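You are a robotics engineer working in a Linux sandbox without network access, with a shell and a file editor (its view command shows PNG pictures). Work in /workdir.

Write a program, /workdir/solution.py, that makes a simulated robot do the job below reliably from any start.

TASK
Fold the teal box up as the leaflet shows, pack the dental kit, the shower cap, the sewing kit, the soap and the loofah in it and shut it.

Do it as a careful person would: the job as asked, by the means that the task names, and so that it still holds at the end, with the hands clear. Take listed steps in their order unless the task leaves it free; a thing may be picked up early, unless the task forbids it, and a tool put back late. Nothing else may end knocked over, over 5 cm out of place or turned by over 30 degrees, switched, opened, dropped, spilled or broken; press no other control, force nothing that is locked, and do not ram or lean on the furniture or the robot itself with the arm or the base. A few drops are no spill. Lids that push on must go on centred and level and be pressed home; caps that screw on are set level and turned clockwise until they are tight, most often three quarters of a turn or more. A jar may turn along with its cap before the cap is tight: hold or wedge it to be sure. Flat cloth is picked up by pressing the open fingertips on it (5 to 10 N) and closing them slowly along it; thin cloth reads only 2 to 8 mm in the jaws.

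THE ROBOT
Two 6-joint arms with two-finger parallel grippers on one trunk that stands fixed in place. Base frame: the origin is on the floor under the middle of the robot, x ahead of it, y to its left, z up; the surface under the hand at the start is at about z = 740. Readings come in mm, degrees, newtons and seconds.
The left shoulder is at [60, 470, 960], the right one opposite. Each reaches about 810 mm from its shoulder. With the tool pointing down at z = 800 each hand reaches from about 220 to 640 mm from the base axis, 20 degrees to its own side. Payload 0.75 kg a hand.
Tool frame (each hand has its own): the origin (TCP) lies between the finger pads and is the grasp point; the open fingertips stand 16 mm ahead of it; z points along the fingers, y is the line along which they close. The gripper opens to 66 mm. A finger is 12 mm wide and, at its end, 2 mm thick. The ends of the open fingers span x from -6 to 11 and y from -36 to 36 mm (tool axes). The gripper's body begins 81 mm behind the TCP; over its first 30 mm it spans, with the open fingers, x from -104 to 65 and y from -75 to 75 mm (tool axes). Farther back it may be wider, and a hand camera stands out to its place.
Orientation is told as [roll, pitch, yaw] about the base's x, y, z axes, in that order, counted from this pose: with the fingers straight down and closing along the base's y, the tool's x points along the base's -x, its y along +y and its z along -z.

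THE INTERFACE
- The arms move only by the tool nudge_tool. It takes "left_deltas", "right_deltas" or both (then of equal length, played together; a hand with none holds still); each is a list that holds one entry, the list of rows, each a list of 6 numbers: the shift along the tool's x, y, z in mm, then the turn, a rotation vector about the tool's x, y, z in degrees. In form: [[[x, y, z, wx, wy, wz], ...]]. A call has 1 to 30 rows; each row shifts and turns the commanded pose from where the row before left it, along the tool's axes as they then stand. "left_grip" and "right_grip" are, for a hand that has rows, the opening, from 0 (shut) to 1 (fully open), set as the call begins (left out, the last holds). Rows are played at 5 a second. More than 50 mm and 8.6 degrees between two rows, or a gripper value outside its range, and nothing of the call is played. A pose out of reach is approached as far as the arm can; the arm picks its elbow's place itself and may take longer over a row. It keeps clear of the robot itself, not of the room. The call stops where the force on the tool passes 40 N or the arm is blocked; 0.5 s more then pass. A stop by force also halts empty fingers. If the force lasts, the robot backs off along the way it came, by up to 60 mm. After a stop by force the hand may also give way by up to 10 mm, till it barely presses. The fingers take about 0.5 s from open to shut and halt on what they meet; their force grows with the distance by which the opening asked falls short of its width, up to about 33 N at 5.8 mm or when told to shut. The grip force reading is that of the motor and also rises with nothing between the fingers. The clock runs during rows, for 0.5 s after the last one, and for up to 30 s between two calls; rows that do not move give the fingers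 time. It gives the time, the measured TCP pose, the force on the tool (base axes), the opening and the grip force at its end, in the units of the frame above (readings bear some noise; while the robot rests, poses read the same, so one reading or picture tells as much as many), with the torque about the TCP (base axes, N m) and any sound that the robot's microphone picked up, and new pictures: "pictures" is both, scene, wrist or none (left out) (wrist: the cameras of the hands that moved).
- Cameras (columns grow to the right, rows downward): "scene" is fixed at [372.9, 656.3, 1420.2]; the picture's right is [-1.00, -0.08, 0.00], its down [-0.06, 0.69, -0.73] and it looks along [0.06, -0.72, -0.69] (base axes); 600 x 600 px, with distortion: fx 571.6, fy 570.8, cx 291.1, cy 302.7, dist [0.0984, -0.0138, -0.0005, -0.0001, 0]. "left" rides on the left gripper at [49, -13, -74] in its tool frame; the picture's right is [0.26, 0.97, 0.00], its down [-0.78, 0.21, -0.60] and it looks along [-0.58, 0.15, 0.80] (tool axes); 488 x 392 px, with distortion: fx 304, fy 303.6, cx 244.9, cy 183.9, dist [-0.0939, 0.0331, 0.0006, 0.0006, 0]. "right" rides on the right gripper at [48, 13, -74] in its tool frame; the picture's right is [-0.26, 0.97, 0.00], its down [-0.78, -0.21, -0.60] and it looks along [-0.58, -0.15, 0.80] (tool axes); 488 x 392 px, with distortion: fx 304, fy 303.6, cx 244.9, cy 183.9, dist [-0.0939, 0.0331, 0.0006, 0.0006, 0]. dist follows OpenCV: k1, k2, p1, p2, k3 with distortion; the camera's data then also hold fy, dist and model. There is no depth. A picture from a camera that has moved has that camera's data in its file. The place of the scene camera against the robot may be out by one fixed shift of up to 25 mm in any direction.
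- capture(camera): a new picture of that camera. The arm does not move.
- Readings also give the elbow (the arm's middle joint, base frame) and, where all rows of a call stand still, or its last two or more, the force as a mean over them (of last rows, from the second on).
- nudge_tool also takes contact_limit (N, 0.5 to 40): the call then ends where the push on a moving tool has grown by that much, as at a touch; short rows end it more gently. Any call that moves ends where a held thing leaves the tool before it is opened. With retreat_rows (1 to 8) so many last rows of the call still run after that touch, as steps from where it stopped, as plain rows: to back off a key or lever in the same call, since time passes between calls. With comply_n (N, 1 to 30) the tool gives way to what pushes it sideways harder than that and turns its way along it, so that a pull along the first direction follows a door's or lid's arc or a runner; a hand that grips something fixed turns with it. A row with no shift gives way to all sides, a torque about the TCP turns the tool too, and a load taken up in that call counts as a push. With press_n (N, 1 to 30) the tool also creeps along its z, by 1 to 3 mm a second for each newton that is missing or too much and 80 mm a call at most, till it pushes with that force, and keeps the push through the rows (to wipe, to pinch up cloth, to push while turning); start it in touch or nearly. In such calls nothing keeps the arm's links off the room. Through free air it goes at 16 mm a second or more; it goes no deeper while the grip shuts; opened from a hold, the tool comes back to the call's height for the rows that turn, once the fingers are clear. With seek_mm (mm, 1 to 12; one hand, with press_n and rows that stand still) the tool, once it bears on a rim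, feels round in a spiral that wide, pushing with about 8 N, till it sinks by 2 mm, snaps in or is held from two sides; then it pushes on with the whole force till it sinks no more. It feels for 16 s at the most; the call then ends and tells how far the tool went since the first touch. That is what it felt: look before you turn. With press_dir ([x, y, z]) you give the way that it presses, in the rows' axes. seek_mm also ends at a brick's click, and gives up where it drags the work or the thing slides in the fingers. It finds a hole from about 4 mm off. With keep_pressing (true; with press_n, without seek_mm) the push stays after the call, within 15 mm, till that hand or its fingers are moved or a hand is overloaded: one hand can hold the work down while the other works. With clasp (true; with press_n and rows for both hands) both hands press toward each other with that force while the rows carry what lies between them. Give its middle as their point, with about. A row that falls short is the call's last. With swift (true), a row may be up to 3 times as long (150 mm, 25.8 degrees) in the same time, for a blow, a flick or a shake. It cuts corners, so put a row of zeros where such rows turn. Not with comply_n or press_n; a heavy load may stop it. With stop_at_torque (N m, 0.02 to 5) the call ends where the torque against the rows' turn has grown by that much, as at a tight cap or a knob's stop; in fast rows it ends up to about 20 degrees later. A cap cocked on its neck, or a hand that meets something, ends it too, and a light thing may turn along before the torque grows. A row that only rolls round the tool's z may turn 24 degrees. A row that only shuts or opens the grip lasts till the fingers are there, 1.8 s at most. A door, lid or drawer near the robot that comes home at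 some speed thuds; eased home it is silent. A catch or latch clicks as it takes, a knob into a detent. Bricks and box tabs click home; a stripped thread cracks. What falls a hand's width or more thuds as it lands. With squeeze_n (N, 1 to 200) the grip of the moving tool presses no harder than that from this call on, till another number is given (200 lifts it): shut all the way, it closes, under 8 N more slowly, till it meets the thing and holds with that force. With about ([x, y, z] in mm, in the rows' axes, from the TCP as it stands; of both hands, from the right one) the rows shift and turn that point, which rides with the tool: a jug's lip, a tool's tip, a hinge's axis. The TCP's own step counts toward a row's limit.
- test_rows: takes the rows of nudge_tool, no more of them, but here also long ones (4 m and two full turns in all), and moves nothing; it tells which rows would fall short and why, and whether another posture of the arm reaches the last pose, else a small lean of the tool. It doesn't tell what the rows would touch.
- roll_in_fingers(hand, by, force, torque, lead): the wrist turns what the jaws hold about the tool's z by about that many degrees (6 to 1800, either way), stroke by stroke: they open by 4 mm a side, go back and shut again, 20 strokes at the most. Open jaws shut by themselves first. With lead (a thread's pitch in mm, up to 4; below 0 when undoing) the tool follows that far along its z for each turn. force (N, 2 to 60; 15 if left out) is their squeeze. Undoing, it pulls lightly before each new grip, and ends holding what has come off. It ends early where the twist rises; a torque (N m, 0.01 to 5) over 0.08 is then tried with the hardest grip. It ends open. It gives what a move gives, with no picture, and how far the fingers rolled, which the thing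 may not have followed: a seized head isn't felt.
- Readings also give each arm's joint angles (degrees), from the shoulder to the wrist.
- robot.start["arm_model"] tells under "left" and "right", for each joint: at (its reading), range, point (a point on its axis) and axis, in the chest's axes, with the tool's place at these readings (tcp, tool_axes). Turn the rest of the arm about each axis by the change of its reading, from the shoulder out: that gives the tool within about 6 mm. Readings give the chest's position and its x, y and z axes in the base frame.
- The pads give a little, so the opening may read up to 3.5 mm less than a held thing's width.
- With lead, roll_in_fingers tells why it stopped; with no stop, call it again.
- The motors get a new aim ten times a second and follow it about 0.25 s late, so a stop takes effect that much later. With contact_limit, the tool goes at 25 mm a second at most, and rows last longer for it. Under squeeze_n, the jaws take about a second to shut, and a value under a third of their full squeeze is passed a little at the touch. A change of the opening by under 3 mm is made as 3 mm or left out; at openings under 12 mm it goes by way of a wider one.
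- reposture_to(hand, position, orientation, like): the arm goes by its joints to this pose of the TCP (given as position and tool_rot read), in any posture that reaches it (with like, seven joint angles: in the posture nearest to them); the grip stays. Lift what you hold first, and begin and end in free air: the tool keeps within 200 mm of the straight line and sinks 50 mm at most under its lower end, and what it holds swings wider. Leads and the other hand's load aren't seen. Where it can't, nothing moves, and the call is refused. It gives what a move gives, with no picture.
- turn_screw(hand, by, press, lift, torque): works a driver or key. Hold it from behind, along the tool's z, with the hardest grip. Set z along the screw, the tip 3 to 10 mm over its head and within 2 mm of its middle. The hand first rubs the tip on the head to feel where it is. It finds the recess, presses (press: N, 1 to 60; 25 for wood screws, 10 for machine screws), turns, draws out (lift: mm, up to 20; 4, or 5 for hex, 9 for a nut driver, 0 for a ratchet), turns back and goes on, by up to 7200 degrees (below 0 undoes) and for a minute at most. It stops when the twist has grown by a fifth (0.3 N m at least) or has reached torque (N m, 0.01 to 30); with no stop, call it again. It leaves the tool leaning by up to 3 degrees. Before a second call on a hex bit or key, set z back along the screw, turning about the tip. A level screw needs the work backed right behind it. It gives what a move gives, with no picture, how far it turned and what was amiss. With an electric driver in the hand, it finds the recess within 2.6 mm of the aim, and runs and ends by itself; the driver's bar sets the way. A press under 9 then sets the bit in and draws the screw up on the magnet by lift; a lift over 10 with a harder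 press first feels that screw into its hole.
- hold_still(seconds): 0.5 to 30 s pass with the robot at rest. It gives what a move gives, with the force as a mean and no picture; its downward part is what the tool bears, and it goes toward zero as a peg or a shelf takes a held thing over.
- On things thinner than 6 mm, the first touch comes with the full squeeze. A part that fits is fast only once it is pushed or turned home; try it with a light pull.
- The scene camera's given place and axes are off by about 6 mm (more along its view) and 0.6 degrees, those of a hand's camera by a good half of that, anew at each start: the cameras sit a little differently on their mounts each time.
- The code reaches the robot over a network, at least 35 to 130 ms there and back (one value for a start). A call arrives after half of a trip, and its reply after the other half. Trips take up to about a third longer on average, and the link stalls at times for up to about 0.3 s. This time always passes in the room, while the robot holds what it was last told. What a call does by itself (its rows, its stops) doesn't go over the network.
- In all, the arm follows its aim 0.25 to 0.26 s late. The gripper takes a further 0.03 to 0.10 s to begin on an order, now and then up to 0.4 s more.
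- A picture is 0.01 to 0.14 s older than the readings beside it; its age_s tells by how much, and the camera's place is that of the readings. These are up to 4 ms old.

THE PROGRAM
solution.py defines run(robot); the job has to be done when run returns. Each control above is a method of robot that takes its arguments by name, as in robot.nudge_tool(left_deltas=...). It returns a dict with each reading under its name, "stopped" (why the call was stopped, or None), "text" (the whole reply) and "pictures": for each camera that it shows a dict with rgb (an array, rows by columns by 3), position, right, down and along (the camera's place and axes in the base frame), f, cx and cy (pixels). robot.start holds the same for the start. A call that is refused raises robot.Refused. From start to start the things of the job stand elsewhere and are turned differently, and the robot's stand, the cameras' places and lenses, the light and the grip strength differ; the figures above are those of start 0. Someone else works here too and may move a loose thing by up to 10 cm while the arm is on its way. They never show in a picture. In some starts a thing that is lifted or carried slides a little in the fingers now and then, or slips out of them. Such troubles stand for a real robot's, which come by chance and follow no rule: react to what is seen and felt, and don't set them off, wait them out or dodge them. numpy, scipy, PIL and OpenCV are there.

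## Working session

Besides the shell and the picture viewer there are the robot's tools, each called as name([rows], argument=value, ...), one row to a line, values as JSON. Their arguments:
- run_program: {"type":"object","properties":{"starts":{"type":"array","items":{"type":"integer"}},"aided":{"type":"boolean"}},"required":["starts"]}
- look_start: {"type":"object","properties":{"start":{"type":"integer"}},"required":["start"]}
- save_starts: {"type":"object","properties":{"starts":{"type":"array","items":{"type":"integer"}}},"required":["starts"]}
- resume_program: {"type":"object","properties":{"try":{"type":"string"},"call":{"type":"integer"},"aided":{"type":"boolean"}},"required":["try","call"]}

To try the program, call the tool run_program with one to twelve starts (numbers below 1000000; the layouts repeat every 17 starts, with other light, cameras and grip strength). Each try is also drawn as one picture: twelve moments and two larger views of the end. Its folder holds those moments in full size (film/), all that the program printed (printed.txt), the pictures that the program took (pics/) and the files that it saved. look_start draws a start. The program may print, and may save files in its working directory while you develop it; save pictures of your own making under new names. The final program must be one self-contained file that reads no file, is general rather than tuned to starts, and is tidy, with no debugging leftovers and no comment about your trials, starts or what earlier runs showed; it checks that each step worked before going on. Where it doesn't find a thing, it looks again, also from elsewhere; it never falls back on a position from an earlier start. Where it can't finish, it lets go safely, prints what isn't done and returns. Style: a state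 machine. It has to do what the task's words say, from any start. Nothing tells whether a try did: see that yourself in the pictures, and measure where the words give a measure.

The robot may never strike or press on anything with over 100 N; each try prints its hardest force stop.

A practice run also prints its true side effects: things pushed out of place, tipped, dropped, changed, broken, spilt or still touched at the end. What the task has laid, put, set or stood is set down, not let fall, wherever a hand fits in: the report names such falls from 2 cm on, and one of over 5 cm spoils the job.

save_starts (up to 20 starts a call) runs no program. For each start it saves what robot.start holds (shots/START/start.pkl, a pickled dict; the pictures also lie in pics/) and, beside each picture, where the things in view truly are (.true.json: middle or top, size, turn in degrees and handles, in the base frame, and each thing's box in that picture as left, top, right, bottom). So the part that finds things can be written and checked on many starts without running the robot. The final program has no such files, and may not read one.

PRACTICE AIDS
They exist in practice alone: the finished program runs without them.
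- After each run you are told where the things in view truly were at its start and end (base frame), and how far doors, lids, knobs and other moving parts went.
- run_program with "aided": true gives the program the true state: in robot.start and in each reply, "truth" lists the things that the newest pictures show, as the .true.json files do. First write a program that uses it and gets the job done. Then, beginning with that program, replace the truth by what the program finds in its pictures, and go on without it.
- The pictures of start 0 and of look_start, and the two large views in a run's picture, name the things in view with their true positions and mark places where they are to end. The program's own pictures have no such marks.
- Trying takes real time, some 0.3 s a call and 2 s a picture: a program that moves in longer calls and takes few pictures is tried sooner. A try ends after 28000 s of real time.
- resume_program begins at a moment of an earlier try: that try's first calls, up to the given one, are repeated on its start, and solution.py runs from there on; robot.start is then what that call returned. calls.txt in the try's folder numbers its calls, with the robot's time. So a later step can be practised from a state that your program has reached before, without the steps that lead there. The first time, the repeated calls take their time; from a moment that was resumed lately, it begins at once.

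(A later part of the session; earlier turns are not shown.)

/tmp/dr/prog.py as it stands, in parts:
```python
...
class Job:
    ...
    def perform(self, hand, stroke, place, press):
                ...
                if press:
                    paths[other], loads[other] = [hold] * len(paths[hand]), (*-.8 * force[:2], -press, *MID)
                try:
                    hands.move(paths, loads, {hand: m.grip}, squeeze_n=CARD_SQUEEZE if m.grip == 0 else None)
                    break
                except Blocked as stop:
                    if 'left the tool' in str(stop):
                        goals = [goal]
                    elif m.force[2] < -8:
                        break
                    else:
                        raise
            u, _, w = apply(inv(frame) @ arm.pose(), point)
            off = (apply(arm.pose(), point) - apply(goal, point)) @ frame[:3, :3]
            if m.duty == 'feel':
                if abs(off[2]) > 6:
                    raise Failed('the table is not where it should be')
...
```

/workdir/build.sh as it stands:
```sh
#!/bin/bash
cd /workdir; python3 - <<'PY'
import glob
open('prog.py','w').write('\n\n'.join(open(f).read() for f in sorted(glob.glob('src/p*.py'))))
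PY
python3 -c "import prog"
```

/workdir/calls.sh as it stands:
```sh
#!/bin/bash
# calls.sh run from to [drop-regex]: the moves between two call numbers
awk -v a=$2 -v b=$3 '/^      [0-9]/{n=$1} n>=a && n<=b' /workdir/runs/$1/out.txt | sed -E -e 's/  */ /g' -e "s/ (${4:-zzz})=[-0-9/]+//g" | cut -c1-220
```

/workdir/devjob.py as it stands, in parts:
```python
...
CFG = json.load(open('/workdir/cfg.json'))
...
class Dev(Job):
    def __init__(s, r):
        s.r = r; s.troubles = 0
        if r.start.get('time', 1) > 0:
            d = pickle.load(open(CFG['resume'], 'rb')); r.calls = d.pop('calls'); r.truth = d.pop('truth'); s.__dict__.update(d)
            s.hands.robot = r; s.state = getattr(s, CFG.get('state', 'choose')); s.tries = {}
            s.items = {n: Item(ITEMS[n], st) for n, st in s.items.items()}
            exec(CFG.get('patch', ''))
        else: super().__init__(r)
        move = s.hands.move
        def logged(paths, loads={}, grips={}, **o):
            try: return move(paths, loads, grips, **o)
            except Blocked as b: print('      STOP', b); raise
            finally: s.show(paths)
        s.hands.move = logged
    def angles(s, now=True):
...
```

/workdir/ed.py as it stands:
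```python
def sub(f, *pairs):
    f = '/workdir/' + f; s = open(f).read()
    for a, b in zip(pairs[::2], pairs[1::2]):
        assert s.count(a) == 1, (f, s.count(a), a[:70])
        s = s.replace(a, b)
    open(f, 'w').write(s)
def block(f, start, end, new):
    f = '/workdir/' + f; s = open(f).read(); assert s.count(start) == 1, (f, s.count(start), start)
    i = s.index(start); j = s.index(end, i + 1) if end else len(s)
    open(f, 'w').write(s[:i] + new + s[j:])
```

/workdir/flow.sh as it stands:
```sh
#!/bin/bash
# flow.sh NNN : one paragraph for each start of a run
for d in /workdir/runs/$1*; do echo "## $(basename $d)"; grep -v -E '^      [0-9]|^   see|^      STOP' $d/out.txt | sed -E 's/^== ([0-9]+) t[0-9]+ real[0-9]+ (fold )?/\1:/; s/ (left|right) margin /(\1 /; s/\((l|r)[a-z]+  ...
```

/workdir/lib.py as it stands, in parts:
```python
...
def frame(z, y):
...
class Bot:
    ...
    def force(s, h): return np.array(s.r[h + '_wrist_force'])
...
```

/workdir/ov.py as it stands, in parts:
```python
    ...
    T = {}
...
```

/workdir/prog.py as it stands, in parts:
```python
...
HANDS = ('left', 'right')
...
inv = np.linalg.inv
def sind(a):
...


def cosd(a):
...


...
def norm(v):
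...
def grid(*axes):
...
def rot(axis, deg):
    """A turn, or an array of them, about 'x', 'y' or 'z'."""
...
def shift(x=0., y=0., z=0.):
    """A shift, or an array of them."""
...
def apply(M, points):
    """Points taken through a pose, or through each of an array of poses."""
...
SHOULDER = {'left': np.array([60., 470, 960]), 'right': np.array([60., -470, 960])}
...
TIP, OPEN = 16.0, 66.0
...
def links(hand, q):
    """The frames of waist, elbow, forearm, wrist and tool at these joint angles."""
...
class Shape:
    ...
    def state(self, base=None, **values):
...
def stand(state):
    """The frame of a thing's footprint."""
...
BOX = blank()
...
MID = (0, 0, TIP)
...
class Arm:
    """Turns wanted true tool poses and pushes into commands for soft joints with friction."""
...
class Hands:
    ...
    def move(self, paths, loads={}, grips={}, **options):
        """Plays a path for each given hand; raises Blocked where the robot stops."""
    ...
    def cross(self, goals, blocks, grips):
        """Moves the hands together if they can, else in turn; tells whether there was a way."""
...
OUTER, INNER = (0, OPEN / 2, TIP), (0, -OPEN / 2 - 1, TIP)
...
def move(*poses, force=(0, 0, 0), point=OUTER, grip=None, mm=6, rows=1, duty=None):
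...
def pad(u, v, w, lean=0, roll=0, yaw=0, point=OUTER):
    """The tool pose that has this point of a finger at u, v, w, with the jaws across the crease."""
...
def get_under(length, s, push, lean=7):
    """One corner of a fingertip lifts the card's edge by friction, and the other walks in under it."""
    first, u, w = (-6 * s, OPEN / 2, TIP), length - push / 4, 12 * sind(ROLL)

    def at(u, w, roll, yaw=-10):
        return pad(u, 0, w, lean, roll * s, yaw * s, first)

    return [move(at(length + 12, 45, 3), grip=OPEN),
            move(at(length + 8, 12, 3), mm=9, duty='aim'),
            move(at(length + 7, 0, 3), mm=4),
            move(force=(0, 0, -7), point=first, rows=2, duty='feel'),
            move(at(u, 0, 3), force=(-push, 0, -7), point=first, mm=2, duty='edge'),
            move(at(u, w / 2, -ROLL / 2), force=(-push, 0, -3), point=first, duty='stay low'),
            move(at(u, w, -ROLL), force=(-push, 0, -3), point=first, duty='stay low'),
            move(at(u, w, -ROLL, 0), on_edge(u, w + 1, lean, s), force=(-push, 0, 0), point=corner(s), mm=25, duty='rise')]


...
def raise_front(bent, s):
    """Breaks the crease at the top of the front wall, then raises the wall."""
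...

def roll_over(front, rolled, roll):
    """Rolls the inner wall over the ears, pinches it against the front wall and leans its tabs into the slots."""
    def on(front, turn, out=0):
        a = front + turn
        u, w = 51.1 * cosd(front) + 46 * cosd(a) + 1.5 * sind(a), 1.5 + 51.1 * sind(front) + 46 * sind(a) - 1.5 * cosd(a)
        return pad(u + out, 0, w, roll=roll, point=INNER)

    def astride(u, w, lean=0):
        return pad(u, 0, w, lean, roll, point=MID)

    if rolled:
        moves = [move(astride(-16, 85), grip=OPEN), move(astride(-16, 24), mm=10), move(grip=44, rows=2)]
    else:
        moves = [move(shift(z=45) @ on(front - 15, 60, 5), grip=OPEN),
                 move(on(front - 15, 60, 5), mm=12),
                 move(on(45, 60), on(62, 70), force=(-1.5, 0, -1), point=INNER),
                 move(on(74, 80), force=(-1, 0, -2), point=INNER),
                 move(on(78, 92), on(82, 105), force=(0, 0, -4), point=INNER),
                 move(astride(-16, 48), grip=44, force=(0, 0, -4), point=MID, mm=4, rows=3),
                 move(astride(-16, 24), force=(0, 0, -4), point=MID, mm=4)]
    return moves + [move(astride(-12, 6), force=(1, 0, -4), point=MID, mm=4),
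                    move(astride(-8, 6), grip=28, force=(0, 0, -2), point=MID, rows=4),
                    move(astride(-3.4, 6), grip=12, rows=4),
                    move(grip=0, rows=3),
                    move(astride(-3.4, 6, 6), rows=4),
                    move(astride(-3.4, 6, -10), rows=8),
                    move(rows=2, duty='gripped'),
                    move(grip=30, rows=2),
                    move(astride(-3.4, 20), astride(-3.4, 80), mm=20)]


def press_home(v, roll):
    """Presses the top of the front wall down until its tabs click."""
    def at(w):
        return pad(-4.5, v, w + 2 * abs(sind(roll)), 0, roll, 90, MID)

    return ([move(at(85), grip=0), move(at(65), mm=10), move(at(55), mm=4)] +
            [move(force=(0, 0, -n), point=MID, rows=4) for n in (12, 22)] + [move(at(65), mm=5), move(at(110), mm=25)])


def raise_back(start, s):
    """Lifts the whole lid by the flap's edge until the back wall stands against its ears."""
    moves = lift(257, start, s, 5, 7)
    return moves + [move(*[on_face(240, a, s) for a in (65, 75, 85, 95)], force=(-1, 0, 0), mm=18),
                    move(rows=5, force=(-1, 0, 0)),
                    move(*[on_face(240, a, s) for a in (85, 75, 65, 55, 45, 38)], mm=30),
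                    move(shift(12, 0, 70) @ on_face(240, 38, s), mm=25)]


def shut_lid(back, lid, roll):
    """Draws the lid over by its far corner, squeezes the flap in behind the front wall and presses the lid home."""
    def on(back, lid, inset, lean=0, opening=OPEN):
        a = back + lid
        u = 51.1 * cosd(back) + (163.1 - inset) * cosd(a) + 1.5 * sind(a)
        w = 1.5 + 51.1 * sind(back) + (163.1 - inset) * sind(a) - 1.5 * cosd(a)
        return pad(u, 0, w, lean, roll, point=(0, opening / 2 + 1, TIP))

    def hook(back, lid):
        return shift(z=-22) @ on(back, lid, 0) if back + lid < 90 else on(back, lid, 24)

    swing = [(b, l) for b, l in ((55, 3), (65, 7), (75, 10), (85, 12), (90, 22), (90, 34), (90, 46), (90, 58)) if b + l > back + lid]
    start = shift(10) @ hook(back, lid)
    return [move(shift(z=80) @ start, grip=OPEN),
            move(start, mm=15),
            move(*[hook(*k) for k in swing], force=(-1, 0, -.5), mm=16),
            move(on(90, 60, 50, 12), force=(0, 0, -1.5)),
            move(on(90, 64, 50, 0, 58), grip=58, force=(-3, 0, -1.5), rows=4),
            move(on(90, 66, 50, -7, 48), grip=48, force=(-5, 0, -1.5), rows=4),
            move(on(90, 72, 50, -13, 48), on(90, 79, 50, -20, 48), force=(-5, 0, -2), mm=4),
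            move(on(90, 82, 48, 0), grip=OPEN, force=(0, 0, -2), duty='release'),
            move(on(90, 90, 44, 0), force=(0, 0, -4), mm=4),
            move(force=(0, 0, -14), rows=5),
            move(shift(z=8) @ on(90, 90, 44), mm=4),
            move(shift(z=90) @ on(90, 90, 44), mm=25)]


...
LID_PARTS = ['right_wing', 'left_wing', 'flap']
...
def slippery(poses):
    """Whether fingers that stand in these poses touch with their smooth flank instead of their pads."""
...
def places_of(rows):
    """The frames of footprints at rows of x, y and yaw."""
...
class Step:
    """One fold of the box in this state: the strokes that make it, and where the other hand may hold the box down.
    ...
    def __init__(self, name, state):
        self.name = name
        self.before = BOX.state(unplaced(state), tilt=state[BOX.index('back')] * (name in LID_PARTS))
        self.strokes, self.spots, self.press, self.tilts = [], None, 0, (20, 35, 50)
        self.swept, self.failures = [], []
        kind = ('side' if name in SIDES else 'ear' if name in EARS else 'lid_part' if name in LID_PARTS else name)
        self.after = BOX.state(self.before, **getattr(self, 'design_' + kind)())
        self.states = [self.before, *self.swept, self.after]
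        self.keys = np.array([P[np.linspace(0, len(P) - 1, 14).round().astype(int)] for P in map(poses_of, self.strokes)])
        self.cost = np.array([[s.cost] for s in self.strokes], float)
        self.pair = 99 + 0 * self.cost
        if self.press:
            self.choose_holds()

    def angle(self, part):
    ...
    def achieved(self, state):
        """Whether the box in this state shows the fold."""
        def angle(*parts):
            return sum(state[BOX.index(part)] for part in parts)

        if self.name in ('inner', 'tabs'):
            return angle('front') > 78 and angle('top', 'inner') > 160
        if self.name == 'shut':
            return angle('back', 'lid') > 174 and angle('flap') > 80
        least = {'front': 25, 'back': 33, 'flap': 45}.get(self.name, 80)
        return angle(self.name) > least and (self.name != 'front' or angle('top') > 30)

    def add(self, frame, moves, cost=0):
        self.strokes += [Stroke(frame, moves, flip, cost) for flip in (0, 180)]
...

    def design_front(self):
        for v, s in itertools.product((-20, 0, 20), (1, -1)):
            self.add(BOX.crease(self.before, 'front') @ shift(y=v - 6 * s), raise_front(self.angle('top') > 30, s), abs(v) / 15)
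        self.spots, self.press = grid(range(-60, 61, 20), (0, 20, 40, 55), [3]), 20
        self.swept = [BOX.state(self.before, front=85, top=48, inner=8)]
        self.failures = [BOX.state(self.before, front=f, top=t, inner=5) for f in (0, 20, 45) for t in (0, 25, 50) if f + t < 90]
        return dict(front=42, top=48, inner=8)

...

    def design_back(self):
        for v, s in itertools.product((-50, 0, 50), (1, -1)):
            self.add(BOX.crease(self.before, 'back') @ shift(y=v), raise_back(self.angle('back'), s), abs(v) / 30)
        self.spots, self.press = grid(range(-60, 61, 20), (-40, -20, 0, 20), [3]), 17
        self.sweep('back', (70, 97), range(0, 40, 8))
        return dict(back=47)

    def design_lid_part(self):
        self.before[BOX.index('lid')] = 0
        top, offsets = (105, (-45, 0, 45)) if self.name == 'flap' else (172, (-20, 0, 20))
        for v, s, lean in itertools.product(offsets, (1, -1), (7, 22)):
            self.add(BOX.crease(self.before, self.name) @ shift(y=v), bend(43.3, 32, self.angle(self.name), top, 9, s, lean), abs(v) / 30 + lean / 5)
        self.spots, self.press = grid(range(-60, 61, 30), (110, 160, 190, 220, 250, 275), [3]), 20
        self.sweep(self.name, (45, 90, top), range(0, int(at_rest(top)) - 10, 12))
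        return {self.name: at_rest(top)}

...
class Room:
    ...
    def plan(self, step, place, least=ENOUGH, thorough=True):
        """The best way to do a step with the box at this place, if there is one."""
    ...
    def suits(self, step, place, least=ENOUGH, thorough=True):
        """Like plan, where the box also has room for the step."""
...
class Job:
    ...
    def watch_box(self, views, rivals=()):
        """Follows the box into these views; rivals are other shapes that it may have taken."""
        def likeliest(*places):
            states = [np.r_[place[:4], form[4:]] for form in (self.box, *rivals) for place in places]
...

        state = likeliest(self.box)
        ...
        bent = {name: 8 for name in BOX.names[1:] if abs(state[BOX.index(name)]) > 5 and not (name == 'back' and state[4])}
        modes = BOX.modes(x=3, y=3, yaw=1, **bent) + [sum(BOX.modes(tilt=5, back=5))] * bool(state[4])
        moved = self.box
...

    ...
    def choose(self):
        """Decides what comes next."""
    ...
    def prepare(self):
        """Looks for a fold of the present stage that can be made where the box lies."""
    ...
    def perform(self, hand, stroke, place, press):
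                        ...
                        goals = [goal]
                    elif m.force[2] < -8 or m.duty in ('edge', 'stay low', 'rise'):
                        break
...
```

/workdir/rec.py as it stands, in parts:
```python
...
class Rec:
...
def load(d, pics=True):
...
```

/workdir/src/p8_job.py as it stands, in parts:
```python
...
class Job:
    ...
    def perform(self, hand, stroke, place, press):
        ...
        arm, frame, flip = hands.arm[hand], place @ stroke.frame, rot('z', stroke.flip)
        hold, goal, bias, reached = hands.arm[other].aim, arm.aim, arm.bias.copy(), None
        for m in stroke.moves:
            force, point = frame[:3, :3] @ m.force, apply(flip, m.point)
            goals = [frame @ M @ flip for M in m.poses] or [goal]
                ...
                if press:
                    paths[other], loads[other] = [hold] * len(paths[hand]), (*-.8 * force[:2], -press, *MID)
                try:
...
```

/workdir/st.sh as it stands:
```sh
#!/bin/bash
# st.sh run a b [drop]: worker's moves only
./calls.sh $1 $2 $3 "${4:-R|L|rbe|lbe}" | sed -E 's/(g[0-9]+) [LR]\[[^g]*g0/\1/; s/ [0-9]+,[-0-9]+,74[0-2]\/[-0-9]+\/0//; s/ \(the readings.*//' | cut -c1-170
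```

```bash
cd /workdir && cat > ph.py <<'E'
import rec,sys
from prog import *
np.set_printoptions(precision=0)
def phantom(h,q):
    waist, elbow, fore, wrist, tool = links(h, q)
    points = np.array([F[:3, 3] for F in (waist, waist, elbow, fore, fore, fore)])
    axes = np.array([F[:3, k] for F, k in ((waist, 2), (waist, 1), (waist, 1), (fore, 2), (fore, 1), (tool, 2))])
    J=np.c_[np.cross(axes, tool[:3,3]-points), axes]
    A=inv(J)[:3]*(Arm.FRICTION*Arm.STIFFNESS)
    return norm(grid(*[(-1,1)]*6)@A.T).max(), norm(fore[:3,3]-SHOULDER[h])
for d in sys.argv[1:]:
  for c,name,args,r,t in rec.load(d,False):
    if name=='nudge_tool':
        for h in HANDS:
            F=norm(np.array(r[h+'_wrist_force']))
            if h+'_deltas' in args and (F>33 or (r['stopped'] and h in r['stopped'] and 'force' in r['stopped'])):
                a=Arm(h,r); print(d,c,h,round(F),a.q,np.array(phantom(h,a.q)),round(a.width),bool(r['stopped']))
E
python3 ph.py 063_start0 063_start2 063_start4 063_start7; grep STOP runs/063_start0/out.txt | cut -c1-100; ./st.sh 063_start0 120 137 'R|rfe|rbe'
```

```text
063_start0 87 left 8 [-46.  20. 130.  -6.  24. -96.] [ 17. 308.] 66 True
063_start0 123 left 8 [-46.  20. 131.  -6.  24. -96.] [ 17. 306.] 66 True
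063_start0 158 left 7 [-45.  20. 131.  -7.  24. -92.] [ 18. 303.] 66 True
063_start0 166 left 5 [ -51.   22.  122.   48.   26. -154.] [ 17. 345.] 65 True
063_start2 41 left 5 [ -30.   21.  125.  -42.   42. -128.] [ 17. 333.] 65 True
063_start4 43 left 34 [ -28.   42.   84.  -31.   63. -126.] [ 22. 489.] 64 False
063_start7 85 left 34 [-34.  39.  95. -28.  45. -79.] [ 20. 451.] 0 False
063_start7 273 left 34 [ -59.   51.   56.   -0.   70. -145.] [ 33. 560.] 0 False
063_start7 440 left 34 [ -57.   30.  111.   28.   33. -113.] [ 18. 389.] 66 False
063_start7 442 left 38 [ -56.   30.  107.   23.   37. -101.] [ 18. 406.] 66 False
063_start7 443 left 3 [ -56.   30.  106.   23.   38. -101.] [ 18. 409.] 66 True
      STOP stopped in row 5 (left hand): the force on the tool passed its limit at 40 N (the reading
      STOP stopped in row 5 (left hand): the force on the tool passed its limit at 40 N (the reading
      STOP stopped in row 5 (left hand): the force on the tool passed its limit at 40 N (the reading
      STOP stopped in row 3 (left hand): the force on the tool passed its limit at 46 N (the reading
 120 L[29 12 16] e[1 0 0] F[4 -1 4] g66
 121 L[26 12 4] e[-1 0 0] F[6 -2 7] g66
 122 L[26 12 4] e[-1 0 0] F[1 0 15] g66
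 STOP stopped in row 5 (left hand): the force on the tool passed its limit at 40 N
 123 L[26 12 3] e[0 0 0] F[4 0 7] g66
 124 L[1 17 12] e[-16 4 7] F[3 -2 2] g66
 125 L[1 18 11] e[-16 5 5] F[8 -3 14] g66
 126 L[2 7 10] e[-14 4 4] F[10 -3 17] g66
 127 L[-15 4 57] e[-12 1 8] F[1 -1 -6] g66
 128 L[-32 10 52] e[-8 1 6] F[6 -3 1] g66
 129 L[-59 11 53] e[-9 2 7] F[4 -1 2] g66
 130 L[-68 8 40] e[-3 -1 3] F[-6 4 -4] g66
 131 L[-64 5 20] e[6 -4 -7] F[-1 2 2] g66
 132 L[-64 5 19] e[6 -4 -7] F[-1 2 3] g66
 133 L[-28 8 49] e[-3 0 3] F[-7 3 -3] g66
 134 L[-26 8 110] e[-1 0 3] F[-1 0 -4] g66
 135 R[55 -59 12] e[-5 1 6] F[1 0 -3] g0
 136 R[56 -54 82] e[-5 6 11] F[0 0 -5] g0
 137 R[297 -606 173] e[-1 1 -1] F[7 4 -1] g0
```

```bash
cd /workdir && python3 - <<'E'
from ed import *
sub('src/p5_strokes.py',
'''            move(force=(0, 0, -7), point=first, rows=2, duty='feel'),
            move(at(u, 0, 3), force=(-push, 0, -7), point=first, mm=2, duty='edge'),
''','''            move(force=(0, 0, -6), point=first, rows=2, duty='feel'),
            move(at(length + 7, 2, 3), at(length + 1, -.5, 3), point=first, mm=2),
            move(at(u, 0, 3), force=(-push, 0, -4), point=first, mm=2, rows=3, duty='edge'),
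''')
block('src/p5_strokes.py','def roll_over(','def press_home','''def roll_over(front, rolled, roll):
    """Rolls the inner wall over the ears, pinches it against the front wall and leans its tabs into the slots."""
    def on(front, turn, out=0):
        a = front + turn
        u, w = 51.1 * cosd(front) + 44 * cosd(a) + 2 * sind(a), 1.5 + 51.1 * sind(front) + 44 * sind(a) - 2 * cosd(a)
        return pad(u + out, 0, w, 15, roll, point=INNER)

    def astride(opening, w, lean=0):
        return pad(1.5 - opening / 2, 0, w, lean, roll, point=MID)

    if rolled:
        moves = [move(astride(38, 85), grip=OPEN), move(astride(38, 24), mm=10), move(grip=38, rows=2)]
    else:
        moves = [move(shift(z=45) @ on(front - 15, 60, 5), grip=OPEN),
                 move(on(front - 15, 60, 5), mm=12, duty='aim'),
                 move(on(45, 60), on(62, 63), on(78, 69), on(87, 76), force=(-1.5, 0, -1), point=INNER),
                 move(on(88, 85), force=(-1, 0, -3), point=INNER, mm=3),
                 move(astride(36, 48, 15), grip=54, force=(-1, 0, -4), point=MID, rows=2),
                 move(astride(42, 42, 8), grip=42, force=(-4, 0, -4), point=MID, rows=3),
                 move(astride(38, 24), grip=38, force=(-5, 0, -4), point=MID, mm=4)]
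    return moves + [move(astride(34, 6), force=(-3, 0, -4), point=MID, mm=4),
                    move(astride(24, 6), grip=27, force=(0, 0, -3), point=MID, rows=4),
                    move(astride(10, 6), grip=12, force=(0, 0, -2), point=MID, rows=4),
                    move(grip=0, rows=3),
                    move(astride(10, 6, 6), rows=4),
                    move(astride(10, 6, -10), rows=8),
                    move(rows=2, duty='gripped'),
                    move(grip=30, rows=2),
                    move(astride(10, 20), astride(10, 80), mm=20)]


''')
block('src/p5_strokes.py','def raise_back(','def shut_lid','''def tip_up(start, lean, roll):
    """Bends the crease of the back wall, which is held flat, by pushing the tray over by its front wall."""
    def at(angle, out=0):
        return shift(*apply(rot('y', angle), (-175 - out, 0, 35))) @ pad(0, 0, 1.5, -np.interp(angle, (0, 90), (40, lean)), roll, point=MID)

    def push(*angles, force=8, **options):
        return move(*map(at, angles), force=apply(rot('y', angles[-1]), (force, 0, 0)), point=MID, **options)

    moves = [move(shift(z=60) @ at(start, 16), grip=0), move(at(start, 16), mm=12, duty='aim'), move(at(start), mm=4), push(start, rows=3)]
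    moves += [push(a - 10, a, mm=11) for a in (15, 35, 55, 75, 92) if a > start + 10]
    return moves + [push(93, rows=8), push(85, 75, 65, force=6, mm=14), push(55, 45, force=4, mm=12),
                    move(at(45, 12), mm=4), move(shift(z=50) @ at(45, 30), mm=25)]


''')
block('src/p6_plan.py','    def design_back(self):','    def design_lid_part','''    def design_back(self):
        def tipped(*angles):
            return [BOX.state(self.before, back=a, tilt=a) for a in angles]

        crease = BOX.crease(tipped(0)[0], 'back')
        for v, lean, roll in itertools.product((-35, 0, 35), (15, 40), (-25, 0, 25)):
            self.add(crease @ shift(y=v), tip_up(max(0, self.angle('back')), lean, roll), abs(v) / 20 + abs(roll) / 8 + lean / 20)
        self.spots, self.press, self.tilts = grid((-18, 0, 18), (108, 116), [3]), 20, (35, 50)
        self.swept, self.failures = tipped(25, 70, 92), tipped(0, 15, 30) + [BOX.state(self.before, back=45, tilt=0)]
        return dict(back=45, tilt=45)

''')
sub('src/p6_plan.py',
"(name in LID_PARTS))","(name in LID_PARTS + ['back']))",
"angle('top') > 30)\n\n    def add","angle('top', 'inner') > 35)\n\n    def add",
"raise_front(self.angle('top') > 30, s), abs(v) / 15)","raise_front(bent, s), abs(v) / 15)",
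"    def design_front(self):\n","    def design_front(self):\n        bent = self.angle('top') + self.angle('inner') > 35\n",
"'back': 33,","'back': 30,")
sub('src/p8_job.py',
"m.force[2] < -8 or m.duty in ('edge', 'stay low', 'rise'):","m.force[2] < -8:",
'''        modes = BOX.modes(x=3, y=3, yaw=1, **bent)''','''        if 'back' in bent:
            bent.setdefault('lid', 3)
        modes = BOX.modes(x=3, y=3, yaw=1, **bent)''')
sub('devjob.py',"d = pickle.load(open(CFG['resume'], 'rb'));","d = min((pickle.load(open('/workdir/runs/%s.pkl' % f, 'rb')) for f in CFG['resume']), key=lambda d: norm(np.subtract(d['hands'].readings['left_position'], r.start.get('left_position', 0))) * ('left_position' in r.start) + abs(d['hands'].readings['time'] - r.start['time']));")
E
./build.sh; sed -n '/def tip_up/,/^def shut/p' prog.py | head -5; grep -n "resume" devjob.py; sed -n 258,264p runs/063_start2/calls.txt; python3 - <<'E'
import rec
L=rec.load('063_start2',False); print(L[262][1], list(L[262][3].keys()))
E
```

```text
def tip_up(start, lean, roll):
    """Bends the crease of the back wall, which is held flat, by pushing the tray over by its front wall."""
    def at(angle, out=0):
        return shift(*apply(rot('y', angle), (-175 - out, 0, 35))) @ pad(0, 0, 1.5, -np.interp(angle, (0, 90), (40, lean)), roll, point=MID)

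1:"""Development wrapper round the job: logs truth against estimates, saves and resumes."""
16:            d = min((pickle.load(open('/workdir/runs/%s.pkl' % f, 'rb')) for f in CFG['resume']), key=lambda d: norm(np.subtract(d['hands'].readings['left_position'], r.start.get('left_position', 0))) * ('left_position' in r.start) + abs(d['hands'].readings['time'] - r.start['time'])); r.calls = d.pop('calls'); r.truth = d.pop('truth'); s.__dict__.update(d)
258 439.3 s nudge_tool
259 441.5 s nudge_tool
260 441.6 s capture
261 441.8 s capture
262 441.9 s capture
263 451.8 s nudge_tool
264 451.9 s capture
capture ['stopped', 'text', 'taken', 'truth', 'pictures']
```

```bash
cd /workdir && python3 - <<'E'
from ed import *
sub('devjob.py',"norm(np.subtract(d['hands'].readings['left_position'], r.start.get('left_position', 0))) * ('left_position' in r.start) + abs(d['hands'].readings['time'] - r.start['time']))","sum(norm(np.subtract(t['centre'], d['truth'].get(n, t)['centre'])) for n, t in r.now.items()))")
E
cat > t1.py <<'E'
import pickle,time,devjob
from prog import *
for f in ('063_start4/job275','063_start7/job280'):
    d=pickle.load(open(f'runs/{f}.pkl','rb')); t=time.time()
    s=Step('back',d['box']); print(len(s.holds), len(s.strokes), time.time()-t)
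    p=d['room'].suits(s,stand(d['box'])); print(d['box'][:5], p and (p.score,p.margin,p.hand,p.stroke.cost,p.stroke.frame[:3,3],p.hold))
    rows=grid(range(300,580,40),range(-200,260,40),range(-30,70,20))
    for yaw in range(-30,70,20):
        print(yaw)
        print('\n'.join(' '.join('%3s'%(lambda p:(p.hand[0]+'%d'%p.margin) if p else '.')(d['room'].plan(s,places_of(np.array([x,y,yaw])),12,False)) for y in range(-200,260,40)) for x in range(320,540,40)))
    break
E
python3 t1.py
```

```text
38 36 0.15356183052062988
[341.8  64.9 740.  -12.4   0. ] None
-30
r28 r28 r28 r28 r28 r28 r28   .   .   .   .   .
r28 r28 r28 r28 r28 r28 r14   .   .   .   .   .
r12 r28 r28 r28 r28 r23   .   .   .   .   .   .
  . r12 r25 r28 r21   .   .   .   .   .   .   .
  .   .   . r21 r17   .   .   .   .   .   .   .
  .   .   .   .   .   .   .   .   .   .   .   .
-10
r28 r28 r28 r28 r28 r28 r25   .   .   .   .   .
r28 r28 r28 r28 r28 r28 r23   .   .   .   .   .
r26 r28 r24 r25 r27 r28   .   .   .   .   .   .
r14 r17 r18 r20 r22 r15   .   .   .   .   .   .
  .   .   .   .   .   .   .   .   .   .   .   .
  .   .   .   .   .   .   .   .   .   .   .   .
10
r28 r28 r28 r28 r28 r28 r28 r14   .   .   .   .
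r28 r28 r28 r28 r26 r28 r28 r20   .   .   .   .
  .   .   . r12 r12 r17 r28 r23   .   .   .   .
  .   .   .   .   . r15 r28   .   .   .   .   .
  .   .   .   .   . r15 r19   .   .   .   .   .
  .   .   .   .   . r13   .   .   .   .   .   .
30
  .   .   .   .   . r12 r12 r12 r12   .   .   .
  .   .   .   . r12 r26 r28 r28 r26   .   .   .
  .   .   .   . r16 r23 r28 r28   .   .   .   .
  .   .   .   . r13 r28 r28 r26   .   .   .   .
  .   .   .   . r12 r25 r28   .   .   .   .   .
r13 r24 r17 r14   . r15 r12   .   .   .   .   .
50
  .   .   .   .   .   .   .   .   .   .   .   .
  .   .   .   . r15 r15 r15 r15   .   .   .   .
  .   .   . r14 r21 r28 r28 r28 r14   .   .   .
  .   .   . r15 r21 r28 r25   .   .   .   .   .
  .   .   .   .   .   .   .   .   .   .   .   .
  .   .   .   .   .   .   .   .   .   .   .   .
```

```bash
cd /workdir && python3 - <<'E'
from ed import *
sub('src/p8_job.py',"(*-.8 * force[:2], -press, *MID)","(*-share * force[:2], -press, *MID)",
"arm.bias.copy(), None\n","arm.bias.copy(), None\n        share = .45 if slippery(hold) else .8\n")
E
./build.sh; echo '{"troubles": 0, "folds": 1, "real": 900, "resume": ["063_start2/job262", "063_start4/job275", "063_start7/job234"]}' > cfg.json
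```

```text
(no output)
```

resume_program(try="063_start2", call=262, aided=true)

```text
start 2: the program ran to its end; ended at 442 s after 0 calls; force stops 1, the hardest at 41 N; side effects: sundries board was pushed out of place; picture: runs/064_start2/film.png
truly, at the start (base frame, mm): teal box middle [274.0, 194.0, 741.0], turned 43.0 degrees; dental kit middle [569.0, 12.0, 758.0], turned -25.0 degrees; teal box inside top [273.0, 196.0, 743.0], turned 43.0 degrees; shower cap middle [490.0, -42.0, 758.0], turned -25.0 degrees; sewing kit middle [577.0, -82.0, 756.0], turned -25.0 degrees; soap middle [453.0, -122.0, 757.0], turned -25.0 degrees; loofah middle [540.0, -162.0, 759.0], turned -25.0 degrees; teal box front wall middle [350.0, 112.0, 741.0], turned to -0.0 degrees (shut 90.0, open 0.0); teal box wall top middle [370.0, 91.0, 741.0], turned to -0.0 degrees (shut 90.0, open 0.0); teal box left front ear middle [257.0, 26.0, 741.0], turned to -0.0 degrees (shut 90.0, open 0.0); teal box inner wall middle [389.0, 70.0, 741.0], turned to -0.0 degrees (shut 90.0, open 0.0); teal box right front ear middle [444.0, 198.0, 741.0], turned to -0.0 degrees (shut 90.0, open 0.0); teal box left side middle [181.0, 108.0, 741.0], turned to 0.0 degrees (shut 90.0, open 0.0); sundries board middle [530.0, -71.0, 744.0], turned -25.0 degrees; teal box right side middle [368.0, 281.0, 741.0], turned to 0.0 degrees (shut 90.0, open 0.0); teal box back wall middle [198.0, 277.0, 741.0], turned to -0.0 degrees (shut 90.0, open 0.0)
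truly, at the end (base frame, mm): teal box middle [367.0, 70.0, 742.0], turned 19.0 degrees; dental kit middle [639.0, -68.0, 758.0], turned -24.0 degrees; teal box inside top [367.0, 71.0, 743.0], turned 19.0 degrees; shower cap middle [562.0, -124.0, 758.0], turned -24.0 degrees; sewing kit middle [650.0, -163.0, 756.0], turned -24.0 degrees; soap middle [526.0, -204.0, 757.0], turned -24.0 degrees; loofah middle [613.0, -243.0, 759.0], turned -24.0 degrees; teal box right side middle [465.0, 103.0, 767.0], turned to 87.0 degrees (shut 90.0, open 0.0); teal box right front ear middle [464.0, 15.0, 769.0], turned to 90.3 degrees (shut 90.0, open 0.0); teal box left front ear middle [327.0, -33.0, 767.0], turned to 89.9 degrees (shut 90.0, open 0.0); teal box inner wall middle [407.0, -44.0, 805.0], turned to 57.9 degrees (shut 90.0, open 0.0); teal box left side middle [272.0, 36.0, 767.0], turned to 89.9 degrees (shut 90.0, open 0.0); teal box right back ear middle [410.0, 173.0, 768.0], turned to 89.0 degrees (shut 90.0, open 0.0); teal box wall top middle [409.0, -50.0, 779.0], turned to 8.6 degrees (shut 90.0, open 0.0); teal box front wall middle [402.0, -30.0, 759.0], turned to 42.5 degrees (shut 90.0, open 0.0); teal box left back ear middle [271.0, 124.0, 767.0], turned to 90.1 degrees (shut 90.0, open 0.0)
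truly, parts that move: teal box front wall turns from 90 (shut) to 0 (open) degrees: -0 at the start, -1.8 to 90.5 on the way, 42.5 at the end; teal box wall top turns from 90 (shut) to 0 (open) degrees: -0 at the start, -0.2 to 21.2 on the way, 8.6 at the end; teal box left front ear turns from 90 (shut) to 0 (open) degrees: -0 at the start, -76.4 to 158.1 on the way, 89.9 at the end; teal box inner wall turns from 90 (shut) to 0 (open) degrees: -0 at the start, -0 to 111.1 on the way, 57.9 at the end; teal box right front ear turns from 90 (shut) to 0 (open) degrees: -0 at the start, -73.5 to 160.4 on the way, 90.3 at the end; teal box left side turns from 90 (shut) to 0 (open) degrees: 0 at the start, 0 to 160.4 on the way, 89.9 at the end; teal box right side turns from 90 (shut) to 0 (open) degrees: 0 at the start, 0 to 160 on the way, 87 at the end; teal box back wall turns from 90 (shut) to 0 (open) degrees: -0 at the start, -0.5 to 0.5 on the way, 0 at the end
```

```bash
cd /workdir; ./flow.sh 064
```

```text
## 064_start2
Traceback (most recent call last):   File "/workdir/devjob.py", line 76, in run     try: Dev(r).run()          ~~~^^^   File "/workdir/devjob.py", line 16, in __init__     d = min((pickle.load(open('/workdir/runs/%s.pkl' % f, 'rb')) for f in CFG['resume']), key=lambda d: sum(norm(np.subtract(t['centre'], d['truth'].get(n, t)['   File "/workdir/devjob.py", line 16, in <lambda>     d = min((pickle.load(open('/workdir/runs/%s.pkl' % f, 'rb')) for f in CFG['resume']), key=lambda d: sum(norm(np.subtract(t['centre'], d['truth'].get(n, t)['                                                                                                         ~~~^^^^^^^^^^^^^^^^^^^^^^^^^^^^^^^^^^^^^^^^^^^^^^^^^^^^^   File "/workdir/devjob.py", line 16, in <genexpr>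     d = min((pickle.load(open('/workdir/runs/%s.pkl' % f, 'rb')) for f in CFG['resume']), key=lambda d: sum(norm(np.subtract(t['centre'], d['truth'].get(n, t)['                                                                                                                              ~^^^^^^^^^^ KeyError: 'centre' 
```

```bash
cd /workdir && sed -i "s/for n, t in r.now.items()))/for n, t in r.now.items() if 'centre' in t))/" devjob.py && python3 - <<'E'
import rec, devjob
L=rec.load('063_start2',True)
class R: start=L[262][3]; Refused=Exception
j=devjob.Dev(rec.Rec(R)); print(j.r.calls,j.done); j.choose(); print(j.prepare())
E
```

```text
262 {'left', 'right', 'left_front_ear', 'right_back_ear', 'right_front_ear', 'left_back_ear', 'front'}
<bound method Job.fold of <devjob.Dev object at 0x7faf615906e0>>
```

resume_program(try="063_start2", call=262, aided=true)

```text
start 2: the program ran to its end; ended at 532 s after 64 calls; force stops 0; side effects: sundries board was pushed out of place; picture: runs/065_start2/film.png
truly, at the start (base frame, mm): teal box middle [274.0, 194.0, 741.0], turned 43.0 degrees; dental kit middle [569.0, 12.0, 758.0], turned -25.0 degrees; teal box inside top [273.0, 196.0, 743.0], turned 43.0 degrees; shower cap middle [490.0, -42.0, 758.0], turned -25.0 degrees; sewing kit middle [577.0, -82.0, 756.0], turned -25.0 degrees; soap middle [453.0, -122.0, 757.0], turned -25.0 degrees; loofah middle [540.0, -162.0, 759.0], turned -25.0 degrees; teal box front wall middle [350.0, 112.0, 741.0], turned to -0.0 degrees (shut 90.0, open 0.0); teal box wall top middle [370.0, 91.0, 741.0], turned to -0.0 degrees (shut 90.0, open 0.0); teal box left front ear middle [257.0, 26.0, 741.0], turned to -0.0 degrees (shut 90.0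, open 0.0); teal box inner wall middle [389.0, 70.0, 741.0], turned to -0.0 degrees (shut 90.0, open 0.0); teal box right front ear middle [444.0, 198.0, 741.0], turned to -0.0 degrees (shut 90.0, open 0.0); teal box left side middle [181.0, 108.0, 741.0], turned to 0.0 degrees (shut 90.0, open 0.0); sundries board middle [530.0, -71.0, 744.0], turned -25.0 degrees; teal box right side middle [368.0, 281.0, 741.0], turned to 0.0 degrees (shut 90.0, open 0.0); teal box back wall middle [198.0, 277.0, 741.0], turned to -0.0 degrees (shut 90.0, open 0.0)
truly, at the end (base frame, mm): teal box middle [372.0, 75.0, 742.0], turned 22.0 degrees; dental kit middle [639.0, -68.0, 758.0], turned -24.0 degrees; teal box inside top [371.0, 76.0, 743.0], turned 22.0 degrees; shower cap middle [562.0, -124.0, 758.0], turned -24.0 degrees; sewing kit middle [650.0, -163.0, 756.0], turned -24.0 degrees; soap middle [526.0, -204.0, 757.0], turned -24.0 degrees; loofah middle [613.0, -243.0, 759.0], turned -24.0 degrees; teal box right back ear middle [409.0, 180.0, 769.0], turned to 89.0 degrees (shut 90.0, open 0.0); teal box left back ear middle [273.0, 125.0, 767.0], turned to 90.0 degrees (shut 90.0, open 0.0); teal box back wall middle [330.0, 179.0, 742.0], turned to -0.3 degrees (shut 90.0, open 0.0); teal box left side middle [277.0, 37.0, 767.0], turned to 89.9 degrees (shut 90.0, open 0.0); teal box right side middle [467.0, 113.0, 767.0], turned to 87.0 degrees (shut 90.0, open 0.0); teal box left front ear middle [336.0, -30.0, 767.0], turned to 89.5 degrees (shut 90.0, open 0.0); teal box right front ear middle [471.0, 24.0, 769.0], turned to 88.8 degrees (shut 90.0, open 0.0); teal box lid middle [290.0, 278.0, 741.0], turned to 0.2 degrees (shut 90.0, open 0.0); teal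 box inner wall middle [421.0, -47.0, 790.0], turned to 76.0 degrees (shut 90.0, open 0.0)
truly, parts that move: teal box front wall turns from 90 (shut) to 0 (open) degrees: -0 at the start, -0 to 89.5 on the way, 23.9 at the end; teal box wall top turns from 90 (shut) to 0 (open) degrees: -0 at the start, -0 to 17.5 on the way, 8.7 at the end; teal box left front ear turns from 90 (shut) to 0 (open) degrees: -0 at the start, -0 to 89.9 on the way, 89.5 at the end; teal box inner wall turns from 90 (shut) to 0 (open) degrees: -0 at the start, -0 to 129.3 on the way, 76 at the end; teal box right front ear turns from 90 (shut) to 0 (open) degrees: -0 at the start, -0 to 99.2 on the way, 88.8 at the end; teal box left side turns from 90 (shut) to 0 (open) degrees: 0 at the start, 0 to 90 on the way, 89.9 at the end; teal box right side turns from 90 (shut) to 0 (open) degrees: 0 at the start, 0 to 87 on the way, 87 at the end; teal box back wall turns from 90 (shut) to 0 (open) degrees: -0 at the start, -7.5 to 3.2 on the way, -0.3 at the end
```

```bash
cd /workdir; ./flow.sh 065; ./st.sh 065_start2 269 290
```

```text
## 065_start2
262:inner(r28) 266:inner(r28) inner: the card is not between the jaws 296:inner(r28) == end 326 t532 real164 ['front', 'left', 'lbe', 'lfe', 'right', 'rbe', 'rfe'] 
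 271 L[-25 173 3] e[-5 2 0] F[0 -2 3] g0 fr=42 to=9 in=58 rfe=89 lfe=90
 272 L[-25 173 3] e[-5 3 0] F[1 -2 19] g0 fr=42 to=9 in=58 rfe=89 lfe=90
 274 R[72 -2 114] e[0 -2 -1] F[4 -7 1] g66 fr=42 to=9 in=58 rfe=89 lfe=90
 275 R[71 -2 69] e[-1 -1 0] F[-1 2 4] g66 fr=42 to=9 in=58 rfe=89 lfe=90
 276 R[-6 -1 60] e[0 0 1] F[5 -9 2] g66 fr=72 to=12 in=80 rfe=90 lfe=90
 277 R[-8 -1 50] e[1 0 -1] F[5 -8 4] g66 fr=72 to=13 in=93 rfe=90 lfe=90
 278 R[-12 -1 46] e[4 -1 -2] F[5 -8 2] g54 fr=71 to=15 in=100 rfe=90 lfe=90
 279 R[-25 -2 43] e[-5 -1 1] F[7 -8 5] g42 fr=79 to=15 in=102 rfe=99 lfe=90
 280 R[-30 -7 25] e[-12 -6 1] F[7 -8 4] g38 fr=86 to=18 in=120 rfe=89 lfe=90
 281 R[-31 -11 5] e[-15 -10 -1] F[-5 0 3] g39 fr=86 to=15 in=121 rfe=89 lfe=89
 282 R[-29 -12 4] e[-19 -12 -2] F[-18 14 -5] g36 367,68,743/19/1 fr=87 to=12 in=126 ba=-5 li=4 rfe=89 lfe=89
 283 R[-27 -15 2] e[-23 -14 -4] F[-20 13 -6] g34 365,65,743/19/1 fr=88 to=11 in=129 ba=-5 li=4 rfe=90 lfe=90
 284 R[-27 -15 2] e[-23 -15 -4] F[-20 15 -8] g34 365,65,743/19/1 fr=88 to=11 in=129 ba=-5 li=4 rfe=90 lfe=90
 285 R[-28 -17 1] e[-24 -16 -5] F[-19 14 -9] g35 364,64,744/18/2 fr=88 to=11 in=129 ba=-8 li=6 rfe=90 lfe=90
 286 R[-27 -14 12] e[-23 -14 6] F[3 -14 6] g35 365,65,746/19/3 fr=89 to=11 in=128 ba=3 rfe=90 lfe=90
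 287 R[-27 -14 12] e[-23 -14 7] F[3 -13 6] g35 365,65,746/19/3 fr=90 to=11 in=128 ba=3 rfe=90 lfe=90
inner: the card is not between the jaws
 288 R[-29 -70 9] e[5 -10 -3] F[1 0 -2] g49 fr=75 to=8 in=76 rfe=89 lfe=90
 289 R[-35 -62 110] e[-1 -2 -4] F[0 0 -4] g49 fr=50 to=8 in=76 rfe=89 lfe=90
 290 L[-27 171 3] e[-7 1 0] F[-1 -2 4] g0 fr=50 to=8 in=76 rfe=89 lfe=90
```

```bash
cd /workdir && grep 'see' runs/065_start2/out.txt | cut -c1-200;  grep 'see.*box' runs/063_start2/out.txt | cut -c1-80 | tail -12; python3 ov.py 065_start2 268 269 273
```

```text
   see 266 box [379.1  53.6  18.9   0. ] err [ 12.1 -16.4] -0.1 tilt 0 moved 17 fr=56/42 to=56/9 in=-1/58 R=87/87 rfe=88/90 rbe=91/89 L=81/90 lfe=89/90 lbe=95/90
   see 270 box [378.3  55.   18.9   0. ] err [ 11.3 -15. ] -0.1 tilt 0 moved 2 fr=54/42 to=57/9 in=-1/58 R=86/87 rfe=88/90 rbe=91/89 L=81/90 lfe=89/90 lbe=95/90
   see 296 box [377.   51.8  18.8   0. ] err [ 12.  -14.2] -0.2 tilt 0 moved 3 fr=62/50 to=47/8 in=42/76 R=87/87 rfe=88/89 rbe=91/89 L=91/90 lfe=89/90 lbe=95/90
   see 301 box [376.3  49.9  18.6   0. ] err [ 11.3 -16.1] -0.4 tilt 0 moved 2 fr=61/50 to=42/8 in=40/76 R=86/87 rfe=88/89 rbe=91/89 L=83/90 lfe=90/90 lbe=95/90
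   see 326 box [386.2  54.1  21.8   0. ] err [ 14.2 -20.9] -0.2 tilt 0 moved 14 fr=57/24 to=67/9 in=70/76 R=86/87 rfe=88/89 rbe=91/89 L=93/90 lfe=89/90 lbe=95/90
   see 199 box [403.2 129.5  36.2   0. ] err [ 7.2 -1.5] 0.2 tilt 0 moved 1 R=87
   see 219 box [403.7 129.   36.3   0. ] err [ 8.7 -2. ] -0.7 tilt 0 moved 1 R=8
   see 222 box [403.7 128.2  36.5   0. ] err [ 8.7 -2.8] -0.5 tilt 0 moved 1 R=8
   see 231 box [368.8  64.3  16.2   0. ] err [ 5.8 -1.7] -0.8 tilt 0 moved 5 R=8
   see 235 box [369.9  64.4  16.6   0. ] err [ 6.9 -1.6] -0.4 tilt 0 moved 2 R=8
   see 262 box [373.8  69.5  18.9   0. ] err [ 6.8 -0.5] -0.1 tilt 0 moved 9 fr=
   see 266 box [373.1  67.7  18.7   0. ] err [ 6.1 -2.3] -0.3 tilt 0 moved 2 fr=
   see 294 box [374.   69.2  19.    0. ] err [ 7.  -0.8] -0.0 tilt 0 moved 2 fr=
   see 298 box [373.1  67.7  18.9   0. ] err [ 6.1 -2.3] -0.1 tilt 0 moved 2 fr=
   see 324 box [373.3  69.2  18.9   0. ] err [7.3 0.2] -0.1 tilt 0 moved 2 fr=41
   see 328 box [372.3  68.5  18.7   0. ] err [ 6.3 -0.5] -0.3 tilt 0 moved 1 fr=
   see 354 box [373.   68.3  18.7   0. ] err [ 7.  -0.7] -0.3 tilt 0 moved 1 fr=Traceback (most recent call last):
  File "/workdir/ov.py", line 18, in <module>
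    ims += [draw(J['sight'], v, [(BOX, J['box'])] + [(ITEMS[n], s) for n, s in J['items'].items()]) for v in views_at(L, c)]
                                                                                                             ~~~~~~~~^^^^^^
  File "/workdir/ov.py", line 9, in views_at
    return [View(k, dict(p, rgb=cv2.imdecode(p['rgb'], 1)), None if k == 'scene' else A(k, r)) for k, p in L[c][3]['pictures'].items()]
                                                                                                           ~^^^
IndexError: list index out of range
```

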